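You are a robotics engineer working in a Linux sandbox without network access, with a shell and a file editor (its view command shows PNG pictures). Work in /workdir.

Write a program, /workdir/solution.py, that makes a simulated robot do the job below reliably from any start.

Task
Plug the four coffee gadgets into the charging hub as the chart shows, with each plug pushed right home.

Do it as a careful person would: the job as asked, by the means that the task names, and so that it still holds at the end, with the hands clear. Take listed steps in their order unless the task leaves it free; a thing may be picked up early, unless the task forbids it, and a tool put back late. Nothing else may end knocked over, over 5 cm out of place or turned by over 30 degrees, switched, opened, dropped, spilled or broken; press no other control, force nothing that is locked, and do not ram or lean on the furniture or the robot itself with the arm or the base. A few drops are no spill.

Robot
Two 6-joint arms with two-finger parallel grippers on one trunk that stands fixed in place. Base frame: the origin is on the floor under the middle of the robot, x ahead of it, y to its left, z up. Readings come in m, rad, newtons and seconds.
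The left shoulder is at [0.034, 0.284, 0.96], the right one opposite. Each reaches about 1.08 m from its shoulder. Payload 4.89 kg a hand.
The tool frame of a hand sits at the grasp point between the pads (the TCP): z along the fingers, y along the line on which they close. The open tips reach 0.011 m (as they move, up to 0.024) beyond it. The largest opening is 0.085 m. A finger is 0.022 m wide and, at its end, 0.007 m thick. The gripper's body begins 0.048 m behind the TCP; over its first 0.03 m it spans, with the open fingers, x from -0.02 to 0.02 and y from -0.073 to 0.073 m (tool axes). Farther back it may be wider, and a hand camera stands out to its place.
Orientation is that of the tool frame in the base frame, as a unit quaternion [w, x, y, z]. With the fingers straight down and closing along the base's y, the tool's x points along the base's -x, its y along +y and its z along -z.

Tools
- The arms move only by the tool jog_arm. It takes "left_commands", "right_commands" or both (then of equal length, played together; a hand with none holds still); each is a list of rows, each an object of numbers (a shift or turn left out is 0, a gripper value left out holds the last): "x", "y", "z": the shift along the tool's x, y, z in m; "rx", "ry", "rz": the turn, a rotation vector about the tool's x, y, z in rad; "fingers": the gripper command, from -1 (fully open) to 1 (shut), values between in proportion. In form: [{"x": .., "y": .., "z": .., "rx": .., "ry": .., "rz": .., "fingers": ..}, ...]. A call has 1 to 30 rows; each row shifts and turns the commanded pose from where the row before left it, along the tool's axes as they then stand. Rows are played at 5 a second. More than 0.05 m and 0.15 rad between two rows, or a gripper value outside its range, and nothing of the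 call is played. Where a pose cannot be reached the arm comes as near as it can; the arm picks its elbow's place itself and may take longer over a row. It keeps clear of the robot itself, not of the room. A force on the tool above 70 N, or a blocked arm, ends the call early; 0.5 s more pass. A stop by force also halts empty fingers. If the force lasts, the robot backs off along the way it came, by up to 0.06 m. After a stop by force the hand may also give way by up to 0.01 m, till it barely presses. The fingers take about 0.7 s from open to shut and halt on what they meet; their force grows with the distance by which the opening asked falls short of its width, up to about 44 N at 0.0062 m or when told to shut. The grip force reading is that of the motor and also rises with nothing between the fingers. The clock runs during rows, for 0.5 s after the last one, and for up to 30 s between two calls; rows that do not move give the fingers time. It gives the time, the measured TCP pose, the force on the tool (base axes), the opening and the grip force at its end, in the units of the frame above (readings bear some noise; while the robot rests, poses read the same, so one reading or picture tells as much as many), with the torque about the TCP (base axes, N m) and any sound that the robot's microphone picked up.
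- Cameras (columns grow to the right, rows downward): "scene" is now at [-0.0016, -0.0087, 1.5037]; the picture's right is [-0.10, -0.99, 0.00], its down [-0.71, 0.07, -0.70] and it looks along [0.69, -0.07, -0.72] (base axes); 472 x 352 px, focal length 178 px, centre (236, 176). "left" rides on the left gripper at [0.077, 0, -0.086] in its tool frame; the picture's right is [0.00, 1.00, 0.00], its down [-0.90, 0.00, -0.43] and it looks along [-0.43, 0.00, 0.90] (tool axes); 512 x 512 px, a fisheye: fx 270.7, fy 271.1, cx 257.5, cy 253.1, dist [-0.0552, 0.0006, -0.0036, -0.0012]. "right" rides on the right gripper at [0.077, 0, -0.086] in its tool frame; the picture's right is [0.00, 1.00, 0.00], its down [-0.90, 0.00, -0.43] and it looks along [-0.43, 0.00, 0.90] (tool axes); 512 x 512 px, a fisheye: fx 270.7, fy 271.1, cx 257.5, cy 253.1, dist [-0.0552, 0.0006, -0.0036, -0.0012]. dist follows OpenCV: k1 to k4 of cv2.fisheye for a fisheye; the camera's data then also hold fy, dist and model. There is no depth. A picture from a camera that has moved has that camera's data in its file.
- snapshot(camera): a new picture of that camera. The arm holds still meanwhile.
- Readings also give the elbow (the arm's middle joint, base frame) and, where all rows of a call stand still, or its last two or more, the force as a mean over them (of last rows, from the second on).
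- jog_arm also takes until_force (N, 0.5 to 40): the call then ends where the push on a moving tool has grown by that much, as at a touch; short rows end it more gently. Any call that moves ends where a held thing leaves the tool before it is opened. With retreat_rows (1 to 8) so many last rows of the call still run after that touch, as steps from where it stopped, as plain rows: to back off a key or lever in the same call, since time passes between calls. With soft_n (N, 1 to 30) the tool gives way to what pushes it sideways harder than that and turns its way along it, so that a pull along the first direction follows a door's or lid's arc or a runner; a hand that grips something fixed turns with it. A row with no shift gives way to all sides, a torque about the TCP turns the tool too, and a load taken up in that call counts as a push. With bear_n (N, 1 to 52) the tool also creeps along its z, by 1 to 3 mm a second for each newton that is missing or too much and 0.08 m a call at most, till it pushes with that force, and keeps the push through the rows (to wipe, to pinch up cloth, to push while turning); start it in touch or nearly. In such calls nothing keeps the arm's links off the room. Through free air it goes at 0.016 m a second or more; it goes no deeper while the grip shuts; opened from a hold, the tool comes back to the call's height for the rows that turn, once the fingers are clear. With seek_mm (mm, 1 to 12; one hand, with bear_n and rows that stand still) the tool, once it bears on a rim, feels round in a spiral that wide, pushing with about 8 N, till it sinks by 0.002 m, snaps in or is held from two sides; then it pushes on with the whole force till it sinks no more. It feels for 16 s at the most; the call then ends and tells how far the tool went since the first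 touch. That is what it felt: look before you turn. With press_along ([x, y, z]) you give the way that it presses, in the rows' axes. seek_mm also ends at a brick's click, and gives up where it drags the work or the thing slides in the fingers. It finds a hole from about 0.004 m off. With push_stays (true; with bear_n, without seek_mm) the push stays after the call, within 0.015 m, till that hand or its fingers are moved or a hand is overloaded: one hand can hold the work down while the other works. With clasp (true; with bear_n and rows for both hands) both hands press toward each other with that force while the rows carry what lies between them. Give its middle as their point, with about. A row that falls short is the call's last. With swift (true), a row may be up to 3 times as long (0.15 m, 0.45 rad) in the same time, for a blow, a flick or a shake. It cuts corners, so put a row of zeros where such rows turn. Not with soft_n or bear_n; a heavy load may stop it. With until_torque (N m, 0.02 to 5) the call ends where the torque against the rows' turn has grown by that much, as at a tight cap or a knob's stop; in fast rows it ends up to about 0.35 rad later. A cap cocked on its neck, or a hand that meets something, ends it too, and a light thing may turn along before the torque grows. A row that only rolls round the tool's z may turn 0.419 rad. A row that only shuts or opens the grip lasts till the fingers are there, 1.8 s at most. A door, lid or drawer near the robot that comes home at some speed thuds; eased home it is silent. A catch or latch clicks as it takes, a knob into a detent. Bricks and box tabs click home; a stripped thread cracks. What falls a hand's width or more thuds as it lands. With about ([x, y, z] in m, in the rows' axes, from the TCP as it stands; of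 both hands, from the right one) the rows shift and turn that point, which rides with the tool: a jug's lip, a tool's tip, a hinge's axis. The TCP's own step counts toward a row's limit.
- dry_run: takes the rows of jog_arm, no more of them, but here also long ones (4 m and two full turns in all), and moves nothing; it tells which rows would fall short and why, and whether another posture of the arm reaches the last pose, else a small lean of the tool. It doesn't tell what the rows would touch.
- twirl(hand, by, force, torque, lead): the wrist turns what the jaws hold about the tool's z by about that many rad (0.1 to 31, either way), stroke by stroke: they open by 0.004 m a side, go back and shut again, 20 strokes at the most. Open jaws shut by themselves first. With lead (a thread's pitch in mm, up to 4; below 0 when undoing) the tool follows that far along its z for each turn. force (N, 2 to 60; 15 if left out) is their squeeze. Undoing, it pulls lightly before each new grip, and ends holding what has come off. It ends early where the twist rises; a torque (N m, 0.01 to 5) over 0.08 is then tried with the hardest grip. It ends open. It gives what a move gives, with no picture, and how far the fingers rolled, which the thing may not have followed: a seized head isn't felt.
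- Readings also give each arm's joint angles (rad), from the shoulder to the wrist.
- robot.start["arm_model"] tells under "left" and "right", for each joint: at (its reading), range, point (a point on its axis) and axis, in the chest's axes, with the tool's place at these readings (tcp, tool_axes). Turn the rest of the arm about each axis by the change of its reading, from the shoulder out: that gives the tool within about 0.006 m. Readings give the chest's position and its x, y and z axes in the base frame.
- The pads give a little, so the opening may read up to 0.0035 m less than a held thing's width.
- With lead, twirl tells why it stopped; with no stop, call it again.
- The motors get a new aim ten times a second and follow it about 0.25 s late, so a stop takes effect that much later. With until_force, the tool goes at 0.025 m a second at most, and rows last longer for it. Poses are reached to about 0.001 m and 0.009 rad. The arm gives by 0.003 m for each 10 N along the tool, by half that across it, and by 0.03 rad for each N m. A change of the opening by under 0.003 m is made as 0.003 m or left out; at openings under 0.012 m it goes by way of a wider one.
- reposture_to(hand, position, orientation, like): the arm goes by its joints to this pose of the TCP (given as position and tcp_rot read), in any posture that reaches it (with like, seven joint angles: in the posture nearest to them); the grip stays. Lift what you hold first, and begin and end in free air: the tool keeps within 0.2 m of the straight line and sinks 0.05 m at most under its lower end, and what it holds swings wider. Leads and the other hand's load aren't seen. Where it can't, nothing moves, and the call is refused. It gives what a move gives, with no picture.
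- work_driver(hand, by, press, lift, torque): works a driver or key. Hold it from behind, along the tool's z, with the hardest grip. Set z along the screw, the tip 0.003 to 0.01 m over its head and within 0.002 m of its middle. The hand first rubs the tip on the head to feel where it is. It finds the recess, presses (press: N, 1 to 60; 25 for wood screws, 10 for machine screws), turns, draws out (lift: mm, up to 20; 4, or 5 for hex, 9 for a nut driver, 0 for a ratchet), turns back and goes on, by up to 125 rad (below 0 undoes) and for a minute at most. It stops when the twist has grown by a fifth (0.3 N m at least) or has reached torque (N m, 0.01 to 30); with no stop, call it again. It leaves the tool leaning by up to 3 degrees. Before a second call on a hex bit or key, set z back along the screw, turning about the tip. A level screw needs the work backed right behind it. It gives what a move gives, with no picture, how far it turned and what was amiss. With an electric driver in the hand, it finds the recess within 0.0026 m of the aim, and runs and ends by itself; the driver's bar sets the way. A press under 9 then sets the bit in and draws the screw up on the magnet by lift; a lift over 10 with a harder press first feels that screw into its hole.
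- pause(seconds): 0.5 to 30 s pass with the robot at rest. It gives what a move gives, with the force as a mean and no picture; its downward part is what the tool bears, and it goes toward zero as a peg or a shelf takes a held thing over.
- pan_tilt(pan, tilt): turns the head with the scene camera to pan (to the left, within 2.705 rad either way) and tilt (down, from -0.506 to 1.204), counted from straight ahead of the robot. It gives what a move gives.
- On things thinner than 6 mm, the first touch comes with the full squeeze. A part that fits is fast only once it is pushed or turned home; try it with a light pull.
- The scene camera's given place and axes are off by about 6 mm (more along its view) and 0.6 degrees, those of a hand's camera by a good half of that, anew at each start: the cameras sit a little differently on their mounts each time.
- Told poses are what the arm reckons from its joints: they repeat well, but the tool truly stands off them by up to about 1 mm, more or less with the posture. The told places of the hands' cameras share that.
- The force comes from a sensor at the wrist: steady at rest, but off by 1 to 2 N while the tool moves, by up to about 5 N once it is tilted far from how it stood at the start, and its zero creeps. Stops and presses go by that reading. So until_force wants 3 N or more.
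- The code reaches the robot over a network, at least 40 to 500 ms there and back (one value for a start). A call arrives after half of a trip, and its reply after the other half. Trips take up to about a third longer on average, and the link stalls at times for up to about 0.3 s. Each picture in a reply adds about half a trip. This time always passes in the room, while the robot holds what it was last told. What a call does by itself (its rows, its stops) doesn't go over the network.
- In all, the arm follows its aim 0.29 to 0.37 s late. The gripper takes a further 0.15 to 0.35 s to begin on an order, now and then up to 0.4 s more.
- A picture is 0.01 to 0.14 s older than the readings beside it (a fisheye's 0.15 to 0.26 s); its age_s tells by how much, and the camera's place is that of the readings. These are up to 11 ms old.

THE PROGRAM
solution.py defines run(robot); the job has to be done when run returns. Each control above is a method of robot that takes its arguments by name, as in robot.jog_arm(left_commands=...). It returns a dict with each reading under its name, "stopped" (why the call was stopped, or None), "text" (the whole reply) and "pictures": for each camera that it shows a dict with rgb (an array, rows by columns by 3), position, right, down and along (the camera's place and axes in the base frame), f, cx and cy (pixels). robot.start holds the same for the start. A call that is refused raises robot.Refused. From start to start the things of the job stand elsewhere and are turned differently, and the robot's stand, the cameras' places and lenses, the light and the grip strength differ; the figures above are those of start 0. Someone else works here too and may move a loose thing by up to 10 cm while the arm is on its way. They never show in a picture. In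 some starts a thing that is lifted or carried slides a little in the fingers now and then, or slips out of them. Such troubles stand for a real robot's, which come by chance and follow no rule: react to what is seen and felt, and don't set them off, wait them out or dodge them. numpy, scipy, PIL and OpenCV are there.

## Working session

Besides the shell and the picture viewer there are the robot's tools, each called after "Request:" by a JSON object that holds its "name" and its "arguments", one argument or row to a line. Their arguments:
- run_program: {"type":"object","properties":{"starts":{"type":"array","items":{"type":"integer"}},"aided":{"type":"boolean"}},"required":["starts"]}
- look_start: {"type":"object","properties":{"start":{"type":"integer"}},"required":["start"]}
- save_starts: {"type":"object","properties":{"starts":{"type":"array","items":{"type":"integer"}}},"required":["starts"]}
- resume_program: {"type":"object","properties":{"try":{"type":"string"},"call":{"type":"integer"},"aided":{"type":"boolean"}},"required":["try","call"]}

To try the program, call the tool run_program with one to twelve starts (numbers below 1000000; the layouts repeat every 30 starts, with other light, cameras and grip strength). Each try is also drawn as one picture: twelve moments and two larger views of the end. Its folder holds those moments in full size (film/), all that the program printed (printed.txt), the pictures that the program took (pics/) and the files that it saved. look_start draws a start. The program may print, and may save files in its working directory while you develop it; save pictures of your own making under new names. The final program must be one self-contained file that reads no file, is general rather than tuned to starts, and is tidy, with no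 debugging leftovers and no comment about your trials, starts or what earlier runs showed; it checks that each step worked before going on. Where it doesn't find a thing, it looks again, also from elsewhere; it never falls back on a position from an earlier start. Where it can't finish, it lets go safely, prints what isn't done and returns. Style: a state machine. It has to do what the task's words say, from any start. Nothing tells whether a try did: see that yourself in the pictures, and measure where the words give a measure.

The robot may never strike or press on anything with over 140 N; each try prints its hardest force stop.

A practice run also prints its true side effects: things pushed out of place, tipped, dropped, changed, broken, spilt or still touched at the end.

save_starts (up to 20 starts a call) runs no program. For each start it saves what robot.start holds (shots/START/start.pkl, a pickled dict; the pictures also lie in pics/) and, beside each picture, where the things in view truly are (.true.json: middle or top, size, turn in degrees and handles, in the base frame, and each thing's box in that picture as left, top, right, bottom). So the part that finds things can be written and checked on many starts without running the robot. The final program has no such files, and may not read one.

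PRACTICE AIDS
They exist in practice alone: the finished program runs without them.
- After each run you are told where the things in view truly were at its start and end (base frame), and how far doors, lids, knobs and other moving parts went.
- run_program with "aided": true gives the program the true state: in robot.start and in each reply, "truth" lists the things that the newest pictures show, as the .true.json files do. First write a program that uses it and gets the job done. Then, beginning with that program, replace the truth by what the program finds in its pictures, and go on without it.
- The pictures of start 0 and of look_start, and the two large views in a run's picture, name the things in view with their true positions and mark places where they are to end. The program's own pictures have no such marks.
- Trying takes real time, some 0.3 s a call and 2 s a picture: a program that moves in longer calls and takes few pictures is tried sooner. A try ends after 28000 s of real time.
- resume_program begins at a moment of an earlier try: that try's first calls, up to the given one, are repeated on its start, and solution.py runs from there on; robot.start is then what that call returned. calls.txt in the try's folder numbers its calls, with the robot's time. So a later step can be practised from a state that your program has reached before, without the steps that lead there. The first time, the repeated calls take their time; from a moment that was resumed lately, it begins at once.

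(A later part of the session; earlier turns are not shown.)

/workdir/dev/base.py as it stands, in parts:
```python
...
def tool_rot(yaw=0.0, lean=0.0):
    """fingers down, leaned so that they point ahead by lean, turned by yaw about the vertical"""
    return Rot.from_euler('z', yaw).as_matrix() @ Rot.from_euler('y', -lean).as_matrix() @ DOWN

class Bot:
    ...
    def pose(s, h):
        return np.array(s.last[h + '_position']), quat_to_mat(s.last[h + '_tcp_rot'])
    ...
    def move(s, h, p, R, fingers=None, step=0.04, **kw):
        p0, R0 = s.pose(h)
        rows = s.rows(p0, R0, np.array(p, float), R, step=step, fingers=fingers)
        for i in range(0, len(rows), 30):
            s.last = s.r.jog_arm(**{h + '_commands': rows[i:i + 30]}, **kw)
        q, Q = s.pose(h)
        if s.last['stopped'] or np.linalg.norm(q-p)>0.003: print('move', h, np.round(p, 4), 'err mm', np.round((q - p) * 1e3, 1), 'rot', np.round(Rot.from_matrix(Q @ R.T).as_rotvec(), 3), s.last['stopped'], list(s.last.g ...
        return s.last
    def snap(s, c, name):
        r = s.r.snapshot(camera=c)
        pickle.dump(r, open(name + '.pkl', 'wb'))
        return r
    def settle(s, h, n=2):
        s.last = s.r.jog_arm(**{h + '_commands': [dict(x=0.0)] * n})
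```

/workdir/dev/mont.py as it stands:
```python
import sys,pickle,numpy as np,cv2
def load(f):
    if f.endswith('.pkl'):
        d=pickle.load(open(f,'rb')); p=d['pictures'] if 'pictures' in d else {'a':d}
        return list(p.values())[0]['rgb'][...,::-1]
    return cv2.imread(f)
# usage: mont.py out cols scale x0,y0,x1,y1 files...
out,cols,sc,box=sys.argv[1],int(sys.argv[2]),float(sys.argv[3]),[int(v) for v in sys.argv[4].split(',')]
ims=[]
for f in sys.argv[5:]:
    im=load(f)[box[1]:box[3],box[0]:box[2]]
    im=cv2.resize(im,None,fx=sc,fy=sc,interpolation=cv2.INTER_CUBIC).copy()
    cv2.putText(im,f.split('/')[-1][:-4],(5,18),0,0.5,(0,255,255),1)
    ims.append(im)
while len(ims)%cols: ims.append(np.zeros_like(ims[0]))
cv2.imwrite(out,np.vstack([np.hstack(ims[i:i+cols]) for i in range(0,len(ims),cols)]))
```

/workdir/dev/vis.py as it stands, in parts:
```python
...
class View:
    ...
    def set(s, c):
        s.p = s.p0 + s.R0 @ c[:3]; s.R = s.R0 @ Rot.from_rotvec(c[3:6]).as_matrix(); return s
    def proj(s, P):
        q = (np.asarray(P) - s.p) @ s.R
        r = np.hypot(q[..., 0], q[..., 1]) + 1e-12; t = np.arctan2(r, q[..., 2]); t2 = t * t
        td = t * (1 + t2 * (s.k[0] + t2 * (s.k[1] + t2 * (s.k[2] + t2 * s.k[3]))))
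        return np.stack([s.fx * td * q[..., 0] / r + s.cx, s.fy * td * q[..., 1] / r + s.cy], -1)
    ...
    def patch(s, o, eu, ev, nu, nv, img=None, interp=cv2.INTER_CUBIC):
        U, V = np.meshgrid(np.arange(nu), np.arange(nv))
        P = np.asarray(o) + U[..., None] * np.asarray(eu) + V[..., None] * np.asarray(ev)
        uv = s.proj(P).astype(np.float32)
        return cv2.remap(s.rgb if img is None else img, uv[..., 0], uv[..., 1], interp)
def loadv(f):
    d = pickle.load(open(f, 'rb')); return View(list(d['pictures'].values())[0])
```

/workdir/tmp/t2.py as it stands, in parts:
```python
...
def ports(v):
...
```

View /workdir/tmp/m.png

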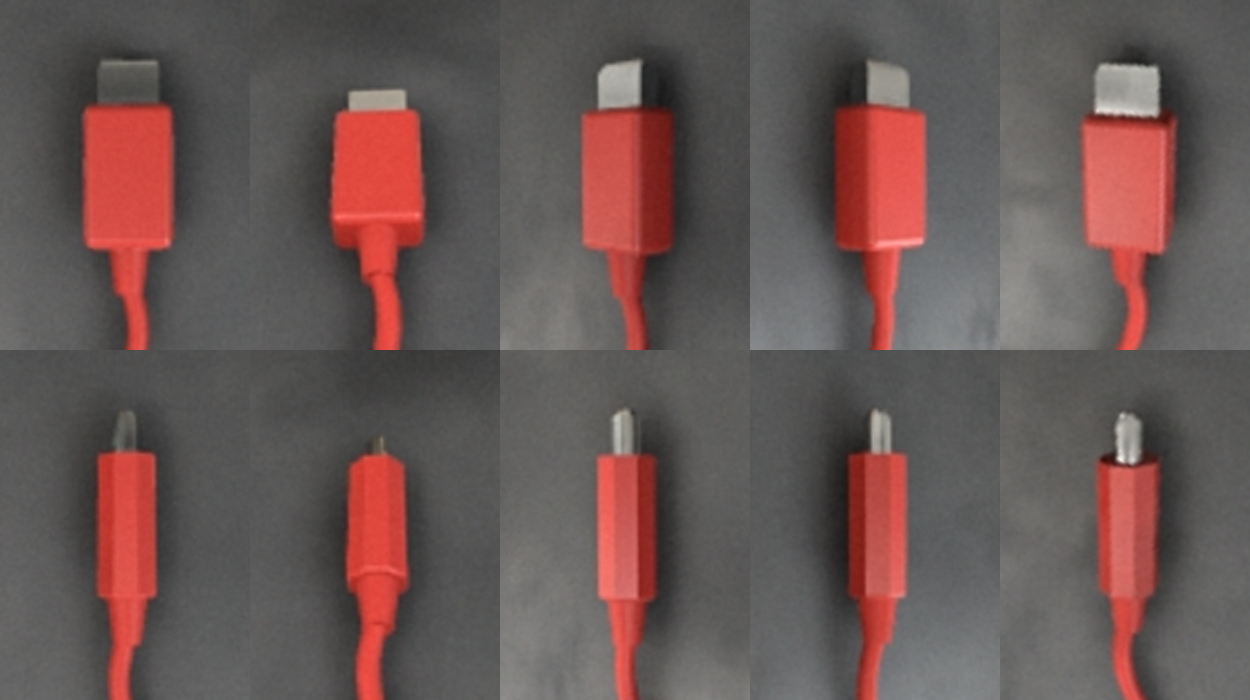

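```bash
cd /workdir && cat dev/base.py > solution.py && cat >> solution.py <<'EOF'

def run(robot):
    b = Bot(robot); h='right'
    np.set_printoptions(suppress=True, precision=2, linewidth=160)
    b.move(h, [0.75, -0.2, 0.85], tool_rot(0, 0.35))
    p0, R0 = b.pose(h)
    def show(tag):
        p, R = b.pose(h); print(tag, R0.T @ (p - p0) * 1e3, Rot.from_matrix(R0.T @ R).as_rotvec() * 1e3, b.last[h + '_ft_force'], b.last['time'])
    for i in range(3): b.settle(h); show('zero')
    for i in range(3): b.last = robot.pause(seconds=0.5); show('pause')
    for d in (0.0001, 0.0001, 0.0003, 0.0003, 0.0003, 0.001, 0.001, -0.001, -0.001, 0.003, 0.003, -0.003, -0.003, 0.01, -0.01, 0.01, -0.01):
        b.last = robot.jog_arm(right_commands=[dict(y=d), dict(y=0.0)]); show(f'y {d*1e3}')
    for d in (0.002, 0.002, -0.004, 0.02, -0.02):
        b.last = robot.jog_arm(right_commands=[dict(rx=d), dict(y=0.0)]); show(f'rx {d*1e3}')
    for f in (0.0, 0.3, 0.5, 0.6, 0.8, 1.0):
        b.last = robot.jog_arm(right_commands=[dict(fingers=f)]); show(f'f {f} w {b.last["right_width"]} F {b.last["right_finger_force"]}')
EOF
```

```text
(no output)
```

Request:
{"name": "run_program", "arguments": {
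  "starts": [0],
  "aided": true
}}

```text
start 0: the program ran to its end; ended at 45 s after 35 calls; force stops 0; side effects: none; picture: runs/007_start0/film.png
truly, at the start (base frame, m): white lead middle [0.666, -0.045, 0.742]; flat white plug middle [0.785, -0.021, 0.745], turned -97.0 degrees; round white plug middle [0.775, -0.1, 0.746], turned -97.0 degrees; blue lead middle [0.663, 0.27, 0.744]; flat blue plug middle [0.773, 0.328, 0.745], turned -80.0 degrees; round blue plug middle [0.784, 0.247, 0.746], turned -84.0 degrees; red lead middle [0.636, -0.336, 0.742]; flat red plug middle [0.748, -0.285, 0.745], turned -85.0 degrees; round red plug middle [0.755, -0.365, 0.746], turned -85.0 degrees; green lead middle [0.697, 0.173, 0.742]; flat green plug middle [0.819, 0.172, 0.745], turned -109.0 degrees; round green plug middle [0.793, 0.097, 0.746], turned -109.0 degrees
truly, at the end (base frame, m): white lead middle [0.666, -0.045, 0.742]; flat white plug middle [0.785, -0.021, 0.745], turned -97.0 degrees; round white plug middle [0.775, -0.1, 0.746], turned -97.0 degrees; blue lead middle [0.663, 0.27, 0.744]; flat blue plug middle [0.773, 0.328, 0.745], turned -80.0 degrees; round blue plug middle [0.784, 0.247, 0.746], turned -84.0 degrees; red lead middle [0.636, -0.336, 0.742]; flat red plug middle [0.748, -0.285, 0.745], turned -85.0 degrees; round red plug middle [0.755, -0.365, 0.746], turned -85.0 degrees; green lead middle [0.697, 0.173, 0.742]; flat green plug middle [0.819, 0.172, 0.745], turned -109.0 degrees; round green plug middle [0.793, 0.097, 0.746], turned -109.0 degrees; mug warmer middle [0.916, -0.198, 0.787], turned -86.0 degrees; bean grinder middle [0.897, -0.339, 0.86], turned -85.0 degrees; charging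 chart middle [1.153, -0.096, 0.873], turned -87.0 degrees; coffee scale middle [0.908, 0.193, 0.788], turned -83.0 degrees
zero [-0.39 -0.1   0.68] [-0.35 -2.32 -1.96] [-2.3, -2.4, 2.0] 3.6
zero [-0.39 -0.1   0.68] [-0.35 -2.32 -1.96] [-2.2, -2.5, 1.8] 4.8
zero [-0.39 -0.1   0.68] [-0.35 -2.32 -1.96] [-2.2, -3.0, 2.2] 6.0
pause [-0.39 -0.1   0.68] [-0.35 -2.32 -1.96] [-2.1, -2.6, 1.8] 7.1
pause [-0.39 -0.1   0.68] [-0.35 -2.32 -1.96] [-2.2, -2.4, 1.7] 8.2
pause [-0.39 -0.1   0.68] [-0.35 -2.32 -1.96] [-2.2, -2.3, 1.6] 9.3
y 0.1 [-0.39 -0.1   0.68] [-0.35 -2.32 -1.96] [-2.1, -2.5, 1.6] 10.6
y 0.1 [-0.39 -0.1   0.68] [-0.35 -2.32 -1.96] [-2.3, -2.5, 1.8] 11.8
y 0.3 [-0.39 -0.1   0.68] [-0.35 -2.32 -1.96] [-2.2, -2.3, 1.9] 13.0
y 0.3 [-0.26  0.9   0.73] [-0.35 -2.32 -1.96] [-1.8, -2.8, 1.8] 14.2
y 0.3 [-0.26  0.9   0.73] [-0.35 -2.32 -1.96] [-1.8, -2.3, 2.0] 15.4
y 1.0 [-0.48  1.8   0.7 ] [-0.35 -2.32 -1.96] [-2.1, -2.3, 1.7] 16.6
y 1.0 [-0.45  3.    0.79] [-0.35 -2.32 -1.96] [-1.8, -2.1, 1.4] 17.9
y -1.0 [-0.26  1.8   0.73] [-0.35 -2.32 -1.96] [-1.5, -2.2, 1.5] 19.1
y -1.0 [-0.52  1.    0.61] [-0.35 -2.32 -1.96] [-1.4, -1.8, 1.2] 20.3
y 3.0 [-0.54  3.7   0.82] [-0.35 -2.32 -1.96] [-1.8, -2.2, 0.9] 21.5
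y 3.0 [0.06 6.9  0.7 ] [-0.35 -2.32 -1.96] [-1.8, -2.0, 1.1] 22.6
y -3.0 [-0.54  4.1   0.82] [-0.35 -2.32 -1.96] [-1.7, -1.8, 1.7] 23.8
y -3.0 [-0.31  1.1   0.32] [-0.35 -2.32 -1.96] [-1.4, -1.7, 1.3] 25.0
y 10.0 [-0.32 11.    0.5 ] [-0.35 -2.32 -1.96] [-1.1, -2.1, 1.0] 26.2
y -10.0 [-0.46  1.1   0.48] [ 0.   -2.32  0.01] [-1.5, -1.2, 1.4] 27.4
y 10.0 [-0.52 11.3   0.25] [-0.35 -2.32 -1.96] [-1.7, -2.2, 1.0] 28.6
y -10.0 [-0.68  1.    0.46] [ 0.   -2.32  0.01] [-1.8, -1.4, 0.8] 29.8
rx 2.0 [-0.65  1.1   0.55] [-0.35 -2.32 -1.96] [-1.9, -1.6, 0.4] 31.0
rx 2.0 [-0.65  1.1   0.55] [-0.35 -2.32 -1.96] [-1.8, -1.7, 0.7] 32.2
rx -4.0 [-0.65  1.1   0.55] [-0.35 -2.32 -1.96] [-1.7, -1.5, 0.5] 33.4
rx 20.0 [-0.65  1.2   0.55] [20.73 -0.01  2.43] [-1.5, -1.9, 1.5] 34.6
rx -20.0 [-0.65  0.9   0.55] [-0.35 -2.32 -1.96] [-1.7, -1.5, 1.3] 35.8
f 0.0 w 0.0423 F 0.0 [-0.65  0.8   0.55] [-0.35 -2.32 -1.96] [-1.1, -1.9, 1.6] 38.1
f 0.3 w 0.0304 F 0.1 [-0.65  0.8   0.55] [-0.35 -2.32 -1.96] [-1.1, -1.8, 1.3] 39.5
f 0.5 w 0.0213 F 0.0 [-0.65  0.8   0.55] [-0.35 -2.32 -1.96] [-1.2, -1.6, 1.1] 40.9
f 0.6 w 0.0171 F 0.1 [-0.65  0.8   0.55] [-0.35 -2.32 -1.96] [-1.1, -1.6, 1.3] 42.3
f 0.8 w 0.0084 F 0.2 [-0.65  0.8   0.55] [-0.35 -2.32 -1.96] [-1.4, -1.8, 1.3] 43.7
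f 1.0 w 0.0 F 35.8 [-0.65  0.8   0.55] [-0.35 -2.32 -1.96] [-1.3, -1.8, 1.6] 45.1
```

```bash
cd /workdir && cat dev/base.py > solution.py && cat >> solution.py <<'EOF'

def run(robot):
    b = Bot(robot); h='right'
    np.set_printoptions(suppress=True, precision=2, linewidth=160)
    b.move('left', [0.55, 0.42, 1.05], tool_rot(0, 0.3))
    b.move(h, [0.8139, 0.0, 0.834], tool_rot(0, 0.8))
    r = b.snap(h, 's0'); print(b.last['right_position'], r['pictures'][h]['position'])
    for i, d in enumerate((0, 0, 0.0002, 0.0002, 0.0002, 0.0002, 0.0002, -0.0002,-0.0002, 0.002,-0.0017)):
        b.last = robot.jog_arm(right_commands=[dict(y=float(d)), dict(y=0.0)])
        r = b.snap(h, f's{i+1}'); print(d, b.last['right_position'], r['pictures'][h]['position'], r['pictures'][h]['along'], b.last['right_joint angles'])
EOF
```

```text
(no output)
```

Request:
{"name": "run_program", "arguments": {
  "starts": [0],
  "aided": true
}}

```text
start 0: the program ran to its end; ended at 20 s after 25 calls; force stops 0; side effects: none; picture: runs/008_start0/film.png
truly, at the start (base frame, m): white lead middle [0.666, -0.045, 0.742]; flat white plug middle [0.785, -0.021, 0.745], turned -97.0 degrees; round white plug middle [0.775, -0.1, 0.746], turned -97.0 degrees; blue lead middle [0.663, 0.27, 0.744]; flat blue plug middle [0.773, 0.328, 0.745], turned -80.0 degrees; round blue plug middle [0.784, 0.247, 0.746], turned -84.0 degrees; red lead middle [0.636, -0.336, 0.742]; flat red plug middle [0.748, -0.285, 0.745], turned -85.0 degrees; round red plug middle [0.755, -0.365, 0.746], turned -85.0 degrees; green lead middle [0.697, 0.173, 0.742]; flat green plug middle [0.819, 0.172, 0.745], turned -109.0 degrees; round green plug middle [0.793, 0.097,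 0.746], turned -109.0 degrees
truly, at the end (base frame, m): white lead middle [0.666, -0.045, 0.742]; flat white plug middle [0.785, -0.021, 0.745], turned -97.0 degrees; round white plug middle [0.775, -0.1, 0.746], turned -97.0 degrees; blue lead middle [0.663, 0.27, 0.744]; flat blue plug middle [0.773, 0.328, 0.745], turned -80.0 degrees; round blue plug middle [0.784, 0.247, 0.746], turned -84.0 degrees; red lead middle [0.636, -0.336, 0.742]; flat red plug middle [0.748, -0.285, 0.745], turned -85.0 degrees; round red plug middle [0.755, -0.365, 0.746], turned -85.0 degrees; green lead middle [0.697, 0.173, 0.742]; flat green plug middle [0.819, 0.172, 0.745], turned -109.0 degrees; round green plug middle [0.793, 0.097, 0.746], turned -109.0 degrees; coffee scale middle [0.908, 0.193, 0.788], turned -83.0 degrees; mug warmer middle [0.916, -0.198, 0.787], turned -86.0 degrees; charging chart middle [1.153, -0.096, 0.873], turned -87.0 degrees; bean grinder middle [0.897, -0.339, 0.86], turned -85.0 degrees
[0.8132, -0.0005, 0.8338] [ 0.7  -0.    0.84]
0 [0.8136, -0.0007, 0.8339] [ 0.7  -0.    0.84] [ 0.95 -0.   -0.32] [0.438, 0.955, 0.0, 1.379, 3.082, 1.88, 0.318]
0 [0.8136, -0.0007, 0.8339] [ 0.7  -0.    0.84] [ 0.95 -0.   -0.32] [0.438, 0.955, 0.0, 1.379, 3.082, 1.88, 0.318]
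0.0002 [0.8136, -0.0007, 0.8339] [ 0.7  -0.    0.84] [ 0.95 -0.   -0.32] [0.438, 0.955, 0.0, 1.379, 3.082, 1.88, 0.318]
0.0002 [0.8136, -0.0007, 0.8339] [ 0.7  -0.    0.84] [ 0.95 -0.   -0.32] [0.438, 0.955, 0.0, 1.379, 3.082, 1.88, 0.318]
0.0002 [0.8137, -0.0001, 0.8339] [ 0.7  -0.    0.84] [ 0.95 -0.   -0.32] [0.438, 0.955, 0.0, 1.377, 3.082, 1.88, 0.319]
0.0002 [0.8137, -0.0001, 0.8339] [ 0.7  -0.    0.84] [ 0.95 -0.   -0.32] [0.438, 0.955, 0.0, 1.377, 3.082, 1.88, 0.319]
0.0002 [0.8137, -0.0001, 0.8339] [ 0.7  -0.    0.84] [ 0.95 -0.   -0.32] [0.438, 0.955, 0.0, 1.377, 3.082, 1.88, 0.319]
-0.0002 [0.8137, -0.0001, 0.8339] [ 0.7  -0.    0.84] [ 0.95 -0.   -0.32] [0.438, 0.955, 0.0, 1.377, 3.082, 1.88, 0.319]
-0.0002 [0.8137, -0.0001, 0.8339] [ 0.7  -0.    0.84] [ 0.95 -0.   -0.32] [0.438, 0.955, 0.0, 1.377, 3.082, 1.88, 0.319]
0.002 [0.814, 0.0019, 0.834] [0.7  0.   0.84] [ 0.95 -0.   -0.32] [0.44, 0.958, 0.0, 1.372, 3.077, 1.881, 0.321]
-0.0017 [0.814, -0.0003, 0.8339] [ 0.7  -0.    0.84] [ 0.95 -0.   -0.32] [0.438, 0.955, 0.0, 1.377, 3.082, 1.88, 0.319]
```

```bash
cd /workdir && cat > tmp/t5.py <<'EOF'
exec(open('tmp/t2.py').read().split("for h in ('left'")[0])
c=np.load('tmp/corr0_right.npy')
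for k in range(12):
    v=loadv(f'runs/008_start0/s{k}.pkl').set(c)
    P=np.array(ports(v)); print(k, np.round(v.proj(P).mean(0),2), np.round(P.mean(0)*1e3,2))
EOF
python3 tmp/t5.py
```

```text
0 [264.09 261.11] [ 8.6200e+02 -7.6000e-01  7.8597e+02]
1 [264.03 260.83] [ 8.6200e+02 -8.2000e-01  7.8587e+02]
2 [264.04 260.77] [ 8.6200e+02 -8.2000e-01  7.8593e+02]
3 [264.03 260.81] [ 8.6200e+02 -8.3000e-01  7.8595e+02]
4 [264.04 260.8 ] [ 8.6200e+02 -8.3000e-01  7.8595e+02]
5 [262.98 260.86] [862.    -0.99 785.97]
6 [263.14 260.66] [862.    -0.88 785.84]
7 [263.14 260.69] [862.    -0.88 785.86]
8 [263.14 260.7 ] [862.    -0.88 785.84]
9 [263.14 260.68] [862.    -0.89 785.85]
10 [260.19 260.66] [ 8.6200e+02 -8.0000e-01  7.8594e+02]
11 [263.24 260.73] [862.    -0.87 785.98]
```

```bash
cd /workdir && cat > dev/base2.py <<'EOF'
exec(open('/dev/null').read()) if False else None
def fing(w): return float(np.clip(1 - 2 * w / 0.085, -1, 1))
class B2(Bot):
    def go(s, h, p, R, step=0.04, fingers=None, **kw):
        p0, R0 = s.pose(h)
        rows = s.rows(p0, R0, np.array(p, float), R, step=step, fingers=fingers)
        if not kw: rows += [dict(x=0.0)] * 2
        for i in range(0, len(rows), 30):
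            s.last = s.r.jog_arm(**{h + '_commands': rows[i:i + 30]}, **kw)
        return s.last
    def rel(s, h, d, n=1, still=0, **kw):
        p, R = s.pose(h); d = R.T @ np.array(d) / n
        s.last = s.r.jog_arm(**{h + '_commands': [dict(x=float(d[0]), y=float(d[1]), z=float(d[2]))] * n + [dict(x=0.0)] * still}, **kw)
        return s.last
    def grip(s, h, w):
        s.last = s.r.jog_arm(**{h + '_commands': [dict(fingers=fing(w))]})
    def show(s, h, tag):
        L = s.last; extra = {k: v for k, v in L.items() if not k.startswith(('left_', 'right_', 'chest', 'head', 'right joints', 'left joints')) and k not in ('text', 'time', 'truth', 'pictures', 'arm_model') and v is not None}
        print(tag, L[h + '_position'], 'F', L[h + '_ft_force'], 'M', L[h + '_moment'], 'w', L[h + '_width'], L[h + '_finger_force'], extra)
    def truth(s, name, h='scene'):
        r = s.r.snapshot(camera=h)
        T = r['truth']['things'] if isinstance(r['truth'], dict) else r['truth']
        for t in T:
            if t['name'] == name: return t
EOF
sed -i '1d' dev/base2.py
cat dev/base.py dev/base2.py > solution.py && cat >> solution.py <<'EOF'

def run(robot):
    b = B2(robot); h='right'; L = 0.35
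    b.go('left', [0.55, 0.42, 1.05], tool_rot(0, 0.3))
    b.go(h, [0.76, -0.2, 0.775], tool_rot(0, L), fingers=fing(0.017))
    b.show(h, 'above'); b.rel(h, [0, 0, -0.015], 15, until_force=3); b.show(h, 'touch'); b.settle(h); b.show(h, 'rest')
    b.rel(h, [0, 0, 0.03], 1, 2); b.show(h, 'up')
    a = np.radians(5); u = np.array([np.cos(a), np.sin(a), 0]); R = tool_rot(a, L)
    g = np.array([0.748, -0.2858, 0.7668]) - 0.0094 * u
    b.go(h, g + [0, 0, 0.04], R, fingers=fing(0.035)); b.go(h, g, R, step=0.02); b.show(h, 'at plug'); b.snap(h, 'g0')
    b.grip(h, 0); b.show(h, 'shut'); b.snap(h, 'g1')
    gp, gR = b.pose(h)
    tip = gR.T @ (np.array([0.748, -0.2858, 0.7455]) + 0.023 * u - gp); tip[1] = 0; print('tip', tip)
    b.go(h, g + [0, 0, 0.05], R); b.show(h, 'lift'); b.snap(h, 'g2')
    R = tool_rot(-0.002, L); port = np.array([0.8645, -0.02288, 0.7852])
    b.go(h, port - R @ tip + [-0.05, 0, 0.02], R); b.snap(h, 'g3')
    b.go(h, port - R @ tip + [-0.02, 0, 0.0], R); b.snap(h, 'g4'); b.show(h, 'front')
    b.go(h, port - R @ tip + [-0.003, 0, 0.0], R); b.snap(h, 'g5'); b.show(h, 'near'); print('aim', port - R @ tip)
    for i in range(11):
        b.rel(h, [0.0015, 0, 0], 1, 2); b.show(h, f'in {i}')
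    b.snap(h, 'g6'); print(b.last['text'][-300:])
    b.rel(h, [-0.005, 0, 0], 2, 2); b.show(h, 'back')
    b.grip(h, 0.03); b.show(h, 'open')
    b.rel(h, [-0.01, 0, 0.04], 2, 2); b.snap(h, 'g7')
    print(b.truth('flat red plug', h)); print(b.truth('round red plug'))
EOF
```

```text
(no output)
```

Request:
{"name": "run_program", "arguments": {
  "starts": [0],
  "aided": true
}}

```text
start 0: the program ran to its end; ended at 46 s after 36 calls; force stops 0; side effects: none; picture: runs/009_start0/film.png
truly, at the start (base frame, m): white lead middle [0.666, -0.045, 0.742]; flat white plug middle [0.785, -0.021, 0.745], turned -97.0 degrees; round white plug middle [0.775, -0.1, 0.746], turned -97.0 degrees; blue lead middle [0.663, 0.27, 0.744]; flat blue plug middle [0.773, 0.328, 0.745], turned -80.0 degrees; round blue plug middle [0.784, 0.247, 0.746], turned -84.0 degrees; red lead middle [0.636, -0.336, 0.742]; flat red plug middle [0.748, -0.285, 0.745], turned -85.0 degrees; round red plug middle [0.755, -0.365, 0.746], turned -85.0 degrees; green lead middle [0.697, 0.173, 0.742]; flat green plug middle [0.819, 0.172, 0.745], turned -109.0 degrees; round green plug middle [0.793, 0.097, 0.746], turned -109.0 degrees
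truly, at the end (base frame, m): white lead middle [0.666, -0.045, 0.742]; flat white plug middle [0.785, -0.021, 0.745], turned -97.0 degrees; round white plug middle [0.775, -0.1, 0.746], turned -98.0 degrees; blue lead middle [0.663, 0.27, 0.744]; flat blue plug middle [0.773, 0.328, 0.745], turned -80.0 degrees; round blue plug middle [0.784, 0.247, 0.746], turned -84.0 degrees; red lead middle [0.711, -0.137, 0.751]; flat red plug middle [0.851, -0.022, 0.785], turned -90.0 degrees; round red plug middle [0.752, -0.343, 0.746], turned -166.0 degrees; green lead middle [0.697, 0.173, 0.742]; flat green plug middle [0.819, 0.172, 0.745], turned -109.0 degrees; round green plug middle [0.793, 0.097, 0.746], turned -109.0 degrees; mug warmer middle [0.916, -0.198, 0.787], turned -86.0 degrees; coffee scale middle [0.908, 0.193, 0.788], turned -83.0 degrees; bean grinder middle [0.897, -0.339, 0.86], turned -85.0 degrees; charging chart middle [1.153, -0.096, 0.873], turned -87.0 degrees
the tool got"}
rest [0.7606, -0.2007, 0.7666] F [-1.8, -2.0, 2.1] M [0.24, -0.18, 0.1] w 0.0168 0.0 {}
up [0.7605, -0.2007, 0.7966] F [-0.9, -1.6, 0.6] M [0.21, -0.1, 0.06] w 0.0168 0.2 {}
at plug [0.7387, -0.2868, 0.767] F [-1.7, -1.2, 1.8] M [0.15, -0.15, 0.06] w 0.0347 0.2 {}
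shut [0.7388, -0.2868, 0.767] F [-2.0, -1.4, 2.1] M [0.17, -0.18, 0.07] w 0.0171 43.7 {}
tip [-0.02304299  0.          0.03116899]
lift [0.7386, -0.2867, 0.8167] F [-1.7, -2.0, 1.2] M [0.26, -0.17, 0.09] w 0.0171 43.4 {}
front [0.8124, -0.0234, 0.8068] F [-2.2, -1.9, 1.5] M [0.23, -0.23, 0.1] w 0.0168 43.8 {}
near [0.8289, -0.0223, 0.8069] F [-2.0, -2.1, 1.1] M [0.26, -0.21, 0.11] w 0.0168 43.6 {}
aim [ 0.83216633 -0.02281533  0.80657791]
in 0 [0.8304, -0.0224, 0.8072] F [-1.9, -1.8, 1.2] M [0.21, -0.2, 0.09] w 0.0168 44.1 {}
in 1 [0.8323, -0.0223, 0.8071] F [-1.4, -1.7, 0.8] M [0.2, -0.15, 0.09] w 0.0168 43.8 {}
in 2 [0.833, -0.0224, 0.8063] F [-2.8, -2.3, -0.9] M [0.29, -0.14, 0.12] w 0.0168 43.9 {}
in 3 [0.8337, -0.0226, 0.8065] F [-5.1, -1.6, -0.1] M [0.23, 0.06, 0.09] w 0.0168 44.1 {}
in 4 [0.8349, -0.022, 0.8065] F [-7.2, -1.6, 0.5] M [0.2, -0.03, 0.08] w 0.0168 44.3 {}
in 5 [0.8355, -0.022, 0.8067] F [-10.5, -2.5, 0.8] M [0.24, 0.05, 0.09] w 0.0168 43.8 {}
in 6 [0.8369, -0.0218, 0.8067] F [-12.5, -2.5, 0.7] M [0.23, -0.02, 0.08] w 0.0168 43.5 {}
in 7 [0.8374, -0.0218, 0.8067] F [-14.2, -3.1, 1.2] M [0.24, 0.03, 0.07] w 0.0168 43.7 {}
in 8 [0.8379, -0.0219, 0.8066] F [-16.9, -3.4, 1.6] M [0.26, 0.04, 0.06] w 0.0168 43.9 {}
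in 9 [0.8414, -0.0216, 0.8067] F [-10.9, -2.1, -0.3] M [0.27, -0.03, 0.12] w 0.0168 43.6 {'heard': 'snap'}
in 10 [0.8421, -0.0217, 0.8065] F [-13.9, -3.1, 0.7] M [0.22, -0.02, 0.11] w 0.0168 43.8 {}
angles: [0.351, 0.997, 0.0, 1.075, 2.395, 1.688, 0.335]
right_elbow: [0.3929, -0.291, 1.191]
right joints allow a turn about the tool's z of: [2.618, -3.316]
chest position: [-0.0001, 0.0001, 0.96]
chest axes: [[1.0, 0.0, 0.0003], [0.0, 1.0, 0.0], [-0.0003, 0.0, 1.0]]
head pan, tilt: [-0.103, 0.799]
back [0.8419, -0.0218, 0.8062] F [0.9, 0.5, -1.7] M [0.31, -0.2, 0.2] w 0.0168 44.0 {}
open [0.8419, -0.0218, 0.8063] F [-1.9, -2.1, 0.9] M [0.28, -0.23, 0.12] w 0.0297 0.2 {}
{'name': 'flat red plug', 'centre': [0.851, -0.022, 0.785], 'size': [0.017, 0.011, 0.046], 'yaw': -90.0, 'tilt': 90, 'foot_top_z': [0.779, 0.791]}
{'name': 'round red plug', 'centre': [0.752, -0.343, 0.746], 'size': [0.012, 0.012, 0.046], 'yaw': -166.0, 'tilt': 90, 'foot_top_z': [0.74, 0.752]}
```

```bash
cd /workdir && head -2 runs/009_start0/printed.txt | cut -c1-400; R=runs/009_start0; python3 dev/mont.py tmp/m.png 4 2.2 156,200,356,420 $R/g{0,1,2,3,4,5,6,7}.pkl
```

```text
above [0.7605, -0.2007, 0.775] F [-1.7, -2.2, 1.4] M [0.27, -0.16, 0.11] w 0.0168 0.1 {}
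touch [0.7606, -0.2007, 0.7666] F [-2.1, -2.0, 2.9] M [0.23, -0.21, 0.11] w 0.0168 0.1 {'stopped': "stopped in row 13 (right hand): the force on the tool changed by as much as was asked; the commanded pose now lies on the row's line, as far along as the tool got", 'stopped in row 13 (right hand)': "the force on the tool changed by as much as was asked; the commanded pose now lies on the row's line
```

View /workdir/tmp/m.png

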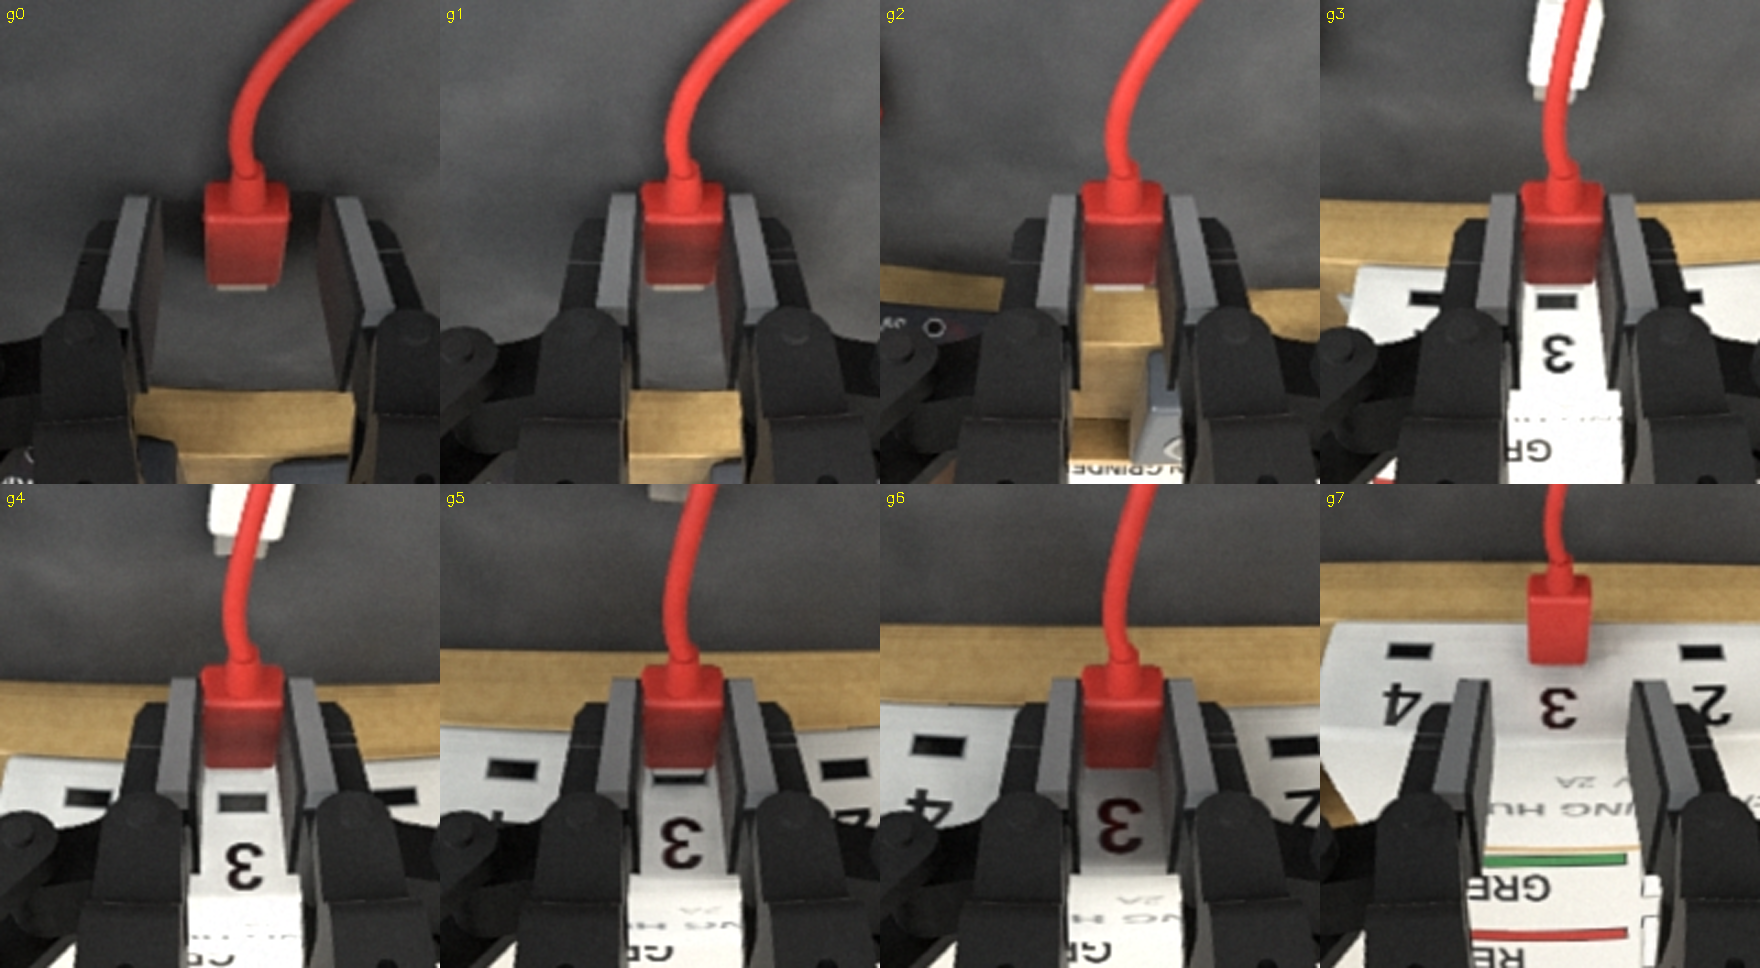

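View /workdir/runs/009_start0/film.png

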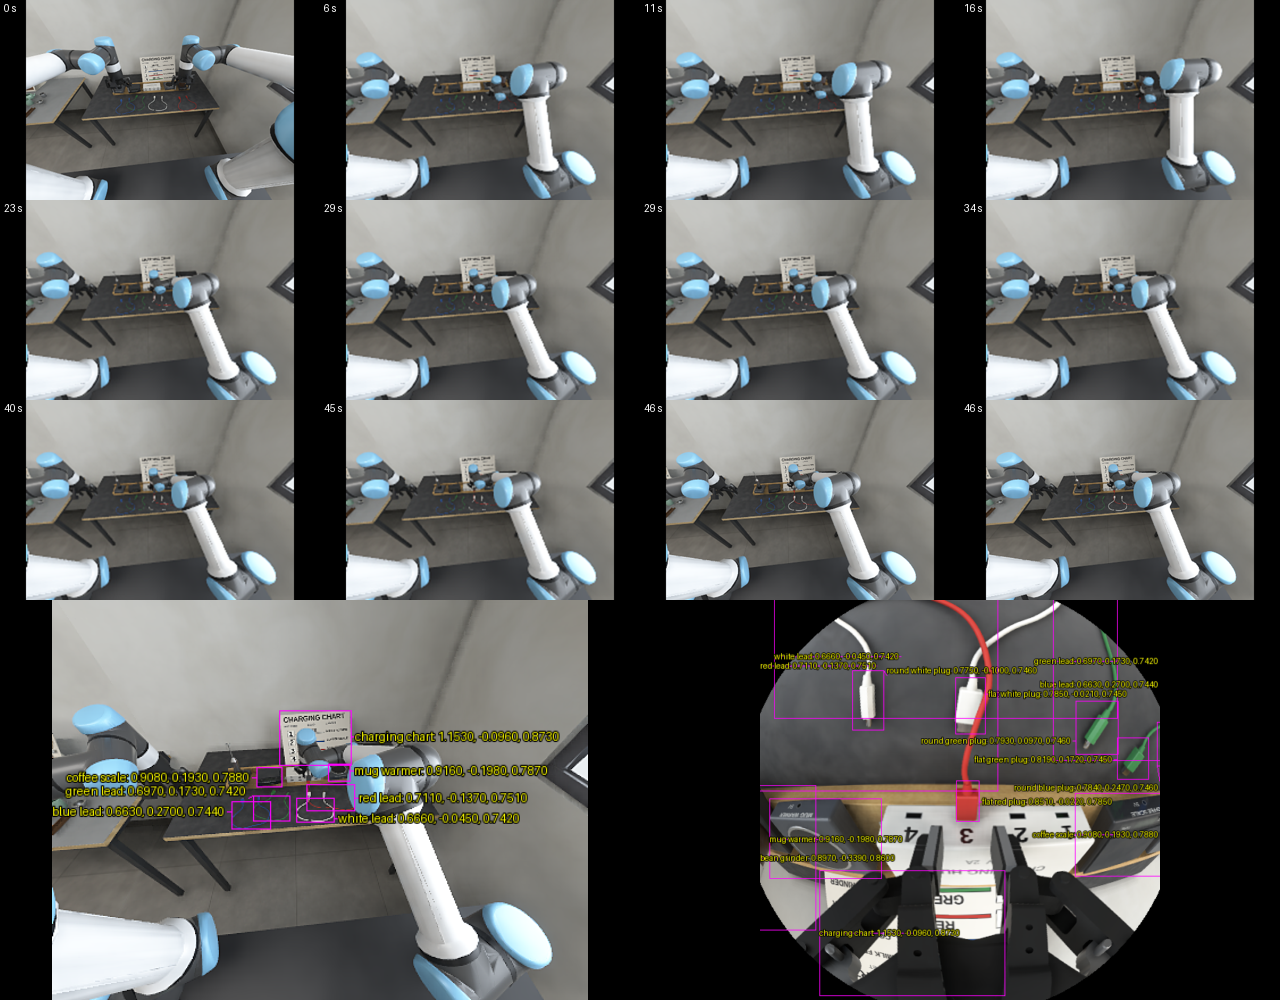

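```bash
cd /workdir && cat > tmp/t6.py <<'EOF'
import sys; sys.path.insert(0,'dev')
from vis import *
def ring(res):
    n=int(0.007/res); Y,X=np.mgrid[-n:n+1,-n:n+1]*res; r=np.hypot(X,Y)
    T=np.where(r<0.0031,-1.0,np.where(r<0.0043,1.0,0.0)).astype(np.float32)
    return cv2.GaussianBlur(T,(0,0),0.0005/res),n
def sock(v,c,yaw):
    n=np.array([np.cos(yaw),np.sin(yaw),0]); e=np.array([n[1],-n[0],0]); res=0.0002
    o=c-e*0.02+[0,0,0.02]
    P=v.patch(o,e*res,[0,0,-res],200,200).astype(np.float32).mean(2)
    T,k=ring(res); S=cv2.matchTemplate(P,T,cv2.TM_CCOEFF_NORMED)
    _,m,_,(x,y)=cv2.minMaxLoc(S)
    return m,o+e*res*(x+k)-np.array([0,0,res*(y+k)])
c=np.load('tmp/corr0_right.npy')
import glob
for name,(cx,cy),yaw in (('warmer',(0.916,-0.198),-86),('grinder',(0.897,-0.339),-85)):
  a=np.radians(yaw+90); f=np.array([cx-0.0575*np.cos(a),cy-0.0575*np.sin(a),0.784])
  A=np.zeros((3,3)); B=np.zeros(3)
  for fn in [f'runs/005_start0/right{k}.pkl' for k in (11,12,13,14,3)]+[f'runs/006_start0/p{k}.pkl' for k in (1,6)]:
    v=loadv(fn).set(c); m,P=sock(v,f,a); print(name,fn[-12:],round(m,2),np.round(P*1e3,1))
    if m>0.7:
        d=P-v.p; d/=np.linalg.norm(d); M=np.eye(3)-np.outer(d,d); A+=M; B+=M@v.p
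  print(np.linalg.solve(A,B),f)
EOF
python3 tmp/t6.py
```

```text
warmer /right11.pkl 0.59 [ 858.7 -202.8  782.8]
warmer /right12.pkl 0.95 [ 858.7 -202.6  783. ]
warmer /right13.pkl 0.78 [ 858.7 -202.4  783.2]
warmer /right14.pkl 0.9 [ 858.7 -202.4  783.6]
warmer 0/right3.pkl 0.85 [ 858.7 -203.4  782.6]
warmer tart0/p1.pkl 0.96 [ 858.7 -202.2  783.2]
warmer tart0/p6.pkl 0.28 [ 858.  -192.6  792. ]
[ 0.85807963 -0.20261801  0.78335381] [ 0.85864007 -0.202011    0.784     ]
grinder /right11.pkl 0.67 [ 839.6 -342.4  781.2]
grinder /right12.pkl 0.67 [ 839.7 -343.4  781. ]
grinder /right13.pkl 0.72 [ 839.7 -344.   781.2]
grinder /right14.pkl 0.75 [ 839.8 -345.   781.4]
grinder 0/right3.pkl 0.19 [ 839.7 -343.6  780.8]
grinder tart0/p1.pkl 0.58 [ 839.8 -344.4  781. ]
grinder tart0/p6.pkl 0.71 [ 839.8 -345.2  781.2]
[ 0.8420587  -0.34477887  0.78031904] [ 0.8397188  -0.34401146  0.784     ]
```

```bash
cd /workdir && sed -i "s/and k not in ('text'/and not k.startswith('stopped in') and k not in ('text'/" dev/base2.py && cat dev/base.py dev/base2.py > solution.py && cat >> solution.py <<'EOF'

def run(robot):
    b = B2(robot); h='right'; L = 0.35
    p, R = b.pose(h); b.go(h, [0.78, -0.05, 0.9], R)
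    a = np.radians(-76); u = np.array([np.cos(a), np.sin(a), 0]); R = tool_rot(a, L)
    c = np.array([0.752, -0.3438, 0.7455]); g = c - 0.0094 * u; g[2] = 0.7672
    b.go(h, g + [0, 0, 0.1], R, fingers=fing(0.035)); b.snap(h, 'g0'); b.go(h, g, R, step=0.02); b.show(h, 'at plug')
    b.grip(h, 0); b.show(h, 'shut'); b.snap(h, 'g1')
    gp, gR = b.pose(h)
    tip = gR.T @ (c + 0.023 * u - gp); tip[1] = 0; print('tip', tip)
    b.go(h, g + [0, 0, 0.05], R); b.show(h, 'lift')
    a = np.radians(4); u = np.array([np.cos(a), np.sin(a), 0])
    R = tool_rot(a, L); port = np.array([0.8581, -0.2026, 0.7833])
    b.go(h, port - R @ tip - 0.05 * u + [0, 0, 0.02], R); b.snap(h, 'g2')
    b.go(h, port - R @ tip - 0.02 * u, R); b.snap(h, 'g3'); b.show(h, 'front')
    b.go(h, port - R @ tip - 0.003 * u, R); b.snap(h, 'g4'); b.show(h, 'near'); print('aim', port - R @ tip)
    for i in range(18):
        b.rel(h, 0.002 * u, 1, 2); b.show(h, f'in {i}')
        if b.last.get('heard'): break
    b.snap(h, 'g5')
    b.grip(h, 0.03); b.show(h, 'open')
    b.rel(h, [-0.01, 0, 0.04], 2, 2); b.snap(h, 'g6')
    b.rel(h, [-0.1, 0, 0.1], 4, 2); b.snap(h, 'g7')
EOF
```

```text
(no output)
```

Request:
{"name": "resume_program", "arguments": {
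  "try": "runs/009_start0",
  "call": 36,
  "aided": true
}}

```text
start 0: the program ran to its end; ended at 88 s after 32 calls; force stops 0; side effects: none; picture: runs/010_start0/film.png
truly, at the start (base frame, m): white lead middle [0.666, -0.045, 0.742]; flat white plug middle [0.785, -0.021, 0.745], turned -97.0 degrees; round white plug middle [0.775, -0.1, 0.746], turned -97.0 degrees; blue lead middle [0.663, 0.27, 0.744]; flat blue plug middle [0.773, 0.328, 0.745], turned -80.0 degrees; round blue plug middle [0.784, 0.247, 0.746], turned -84.0 degrees; red lead middle [0.636, -0.336, 0.742]; flat red plug middle [0.748, -0.285, 0.745], turned -85.0 degrees; round red plug middle [0.755, -0.365, 0.746], turned -85.0 degrees; green lead middle [0.697, 0.173, 0.742]; flat green plug middle [0.819, 0.172, 0.745], turned -109.0 degrees; round green plug middle [0.793, 0.097, 0.746], turned -109.0 degrees
truly, at the end (base frame, m): white lead middle [0.666, -0.045, 0.742]; flat white plug middle [0.785, -0.021, 0.745], turned -97.0 degrees; round white plug middle [0.775, -0.1, 0.746], turned -98.0 degrees; blue lead middle [0.663, 0.27, 0.744]; flat blue plug middle [0.773, 0.328, 0.745], turned -80.0 degrees; round blue plug middle [0.784, 0.247, 0.746], turned -84.0 degrees; red lead middle [0.736, -0.113, 0.758]; flat red plug middle [0.851, -0.022, 0.785], turned -90.0 degrees; round red plug middle [0.852, -0.202, 0.783], turned -87.0 degrees; green lead middle [0.697, 0.173, 0.742]; flat green plug middle [0.819, 0.172, 0.745], turned -109.0 degrees; round green plug middle [0.793, 0.097, 0.746], turned -109.0 degrees; bean grinder middle [0.897, -0.339, 0.86], turned -85.0 degrees; mug warmer middle [0.923, -0.2, 0.787], turned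 -90.0 degrees; charging chart middle [1.153, -0.096, 0.873], turned -87.0 degrees; milk frother middle [0.912, 0.351, 0.885], turned -96.0 degrees
at plug [0.7489, -0.3345, 0.767] F [-0.8, -0.6, 1.4] M [0.14, -0.08, 0.04] w 0.0347 0.1 {}
shut [0.7489, -0.3345, 0.7672] F [-0.8, -0.6, 1.6] M [0.12, -0.08, 0.03] w 0.0119 43.8 {}
tip [-0.02332049  0.          0.03163467]
lift [0.7503, -0.3347, 0.8169] F [-0.2, -0.6, 0.4] M [0.09, -0.02, 0.0] w 0.0119 43.6 {}
front [0.8053, -0.2067, 0.8043] F [-2.0, -2.2, 0.8] M [0.28, -0.22, 0.1] w 0.0119 44.0 {}
near [0.8222, -0.2049, 0.8059] F [-2.1, -1.9, 0.9] M [0.25, -0.25, 0.09] w 0.0119 44.0 {}
aim [ 0.8254257  -0.20488481  0.8050202 ]
in 0 [0.8249, -0.2048, 0.8055] F [-2.0, -2.1, 1.8] M [0.26, -0.18, 0.1] w 0.0119 44.6 {}
in 1 [0.827, -0.2051, 0.8056] F [-2.0, -2.1, 1.5] M [0.27, -0.2, 0.1] w 0.0119 44.1 {}
in 2 [0.8288, -0.2043, 0.8053] F [-2.3, -2.0, 0.4] M [0.23, -0.23, 0.09] w 0.0119 44.4 {}
in 3 [0.8299, -0.2045, 0.8054] F [-4.7, -2.1, 1.3] M [0.32, -0.15, 0.14] w 0.0119 43.6 {}
in 4 [0.8319, -0.204, 0.8053] F [-4.4, -1.4, 1.1] M [0.26, -0.16, 0.13] w 0.0119 43.7 {}
in 5 [0.833, -0.204, 0.8054] F [-7.9, -1.6, 1.1] M [0.26, -0.06, 0.13] w 0.0119 43.1 {}
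in 6 [0.8351, -0.2032, 0.8054] F [-8.7, -0.5, 0.9] M [0.34, 0.01, 0.18] w 0.0119 43.7 {}
in 7 [0.8365, -0.2023, 0.8055] F [-11.1, 0.5, 1.3] M [0.32, -0.01, 0.2] w 0.0119 43.6 {}
in 8 [0.8391, -0.2027, 0.8051] F [-8.6, 0.2, 1.2] M [0.25, -0.19, 0.1] w 0.0119 44.2 {}
in 9 [0.8393, -0.2026, 0.8053] F [-15.9, -1.5, 3.1] M [0.22, -0.12, 0.09] w 0.0119 43.9 {}
in 10 [0.8397, -0.2026, 0.8055] F [-21.5, -1.5, 3.7] M [0.19, 0.04, 0.08] w 0.0119 43.8 {}
in 11 [0.8422, -0.2025, 0.8052] F [-18.1, -1.1, 2.7] M [0.56, 0.26, 0.24] w 0.0119 44.0 {}
in 12 [0.8439, -0.2025, 0.8049] F [-19.1, -1.5, 1.3] M [0.2, 0.01, 0.04] w 0.0119 43.4 {'heard': 'snap'}
open [0.8439, -0.2025, 0.8049] F [-2.5, -1.2, 1.2] M [0.15, -0.3, 0.05] w 0.0304 0.0 {}
```

```bash
cd /workdir && sed -n 10,22p runs/009_start0/calls.txt | tr '\n' ';'; cat dev/base.py dev/base2.py > solution.py && cat >> solution.py <<'EOF'

def run(robot):
    b = B2(robot); h='right'; L = 0.35
    tip = np.array([-0.02304299, 0., 0.03116899]); port = np.array([0.8645, -0.02288+0.0004, 0.7852-0.0002])
    def trial(dy, dz, dyaw=0, dp=0, dr=0, F=7):
        R = Rot.from_euler('x', np.radians(dr)).as_matrix() @ tool_rot(-0.002 + np.radians(dyaw), L + np.radians(dp))
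        aim = port - R @ tip + [0, dy * 1e-3, dz * 1e-3]; u = R @ tool_rot(0, L).T @ [1, 0, 0]
        b.go(h, aim - 0.012 * u, R); b.go(h, aim - 0.003 * u, R); p0, _ = b.pose(h); f0 = np.array(b.last[h + '_ft_force'])
        b.rel(h, 0.014 * u, 14, until_force=F); b.settle(h); p, _ = b.pose(h)
        print((dy, dz, dyaw, dp, dr), 'start', np.round((p0 - aim) * 1e3, 1), 'end', np.round((p - aim) * 1e3, 1), 'F', np.round(np.array(b.last[h + '_ft_force']) - f0, 1), b.last.get('heard'))
        b.rel(h, -0.014 * u, 4, 2)
    for t in ((0,0),(0,1),(0,-1),(0,1.5),(0,-1.5),(0,2),(0,-2),(0,3),(0,-3),(1.5,0),(-1.5,0),(2.5,0),(-2.5,0),(0,0,4),(0,0,8),(0,0,0,4),(0,0,0,-4),(0,0,0,8),(0,0,0,0,5),(0,0,0,0,10),(0,0)):
        trial(*t)
    b.snap(h, 'g0')
    R = tool_rot(-0.002, L); aim = port - R @ tip
    b.go(h, aim + [-0.002, 0.002, 0.003], R); b.show(h, 'before')
    d = R.T @ np.array([1.0, 0, 0])
    b.last = robot.jog_arm(right_commands=[dict(x=0.0)] * 10, bear_n=22, seek_mm=5, press_along=[float(v) for v in d]); b.show(h, 'seek'); print(b.last['text'][-900:])
    b.settle(h); b.show(h, 'after'); b.snap(h, 'g1')
EOF
```

```text
10 16.6 s snapshot;11 18.2 s jog_arm;12 18.4 s snapshot;13 21.0 s jog_arm;14 21.1 s snapshot;15 22.6 s jog_arm;16 22.7 s snapshot;17 24.1 s jog_arm;18 24.2 s snapshot;19 25.7 s jog_arm;20 27.1 s jog_arm;21 28.5 s jog_arm;22 29.9 s jog_arm;
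```

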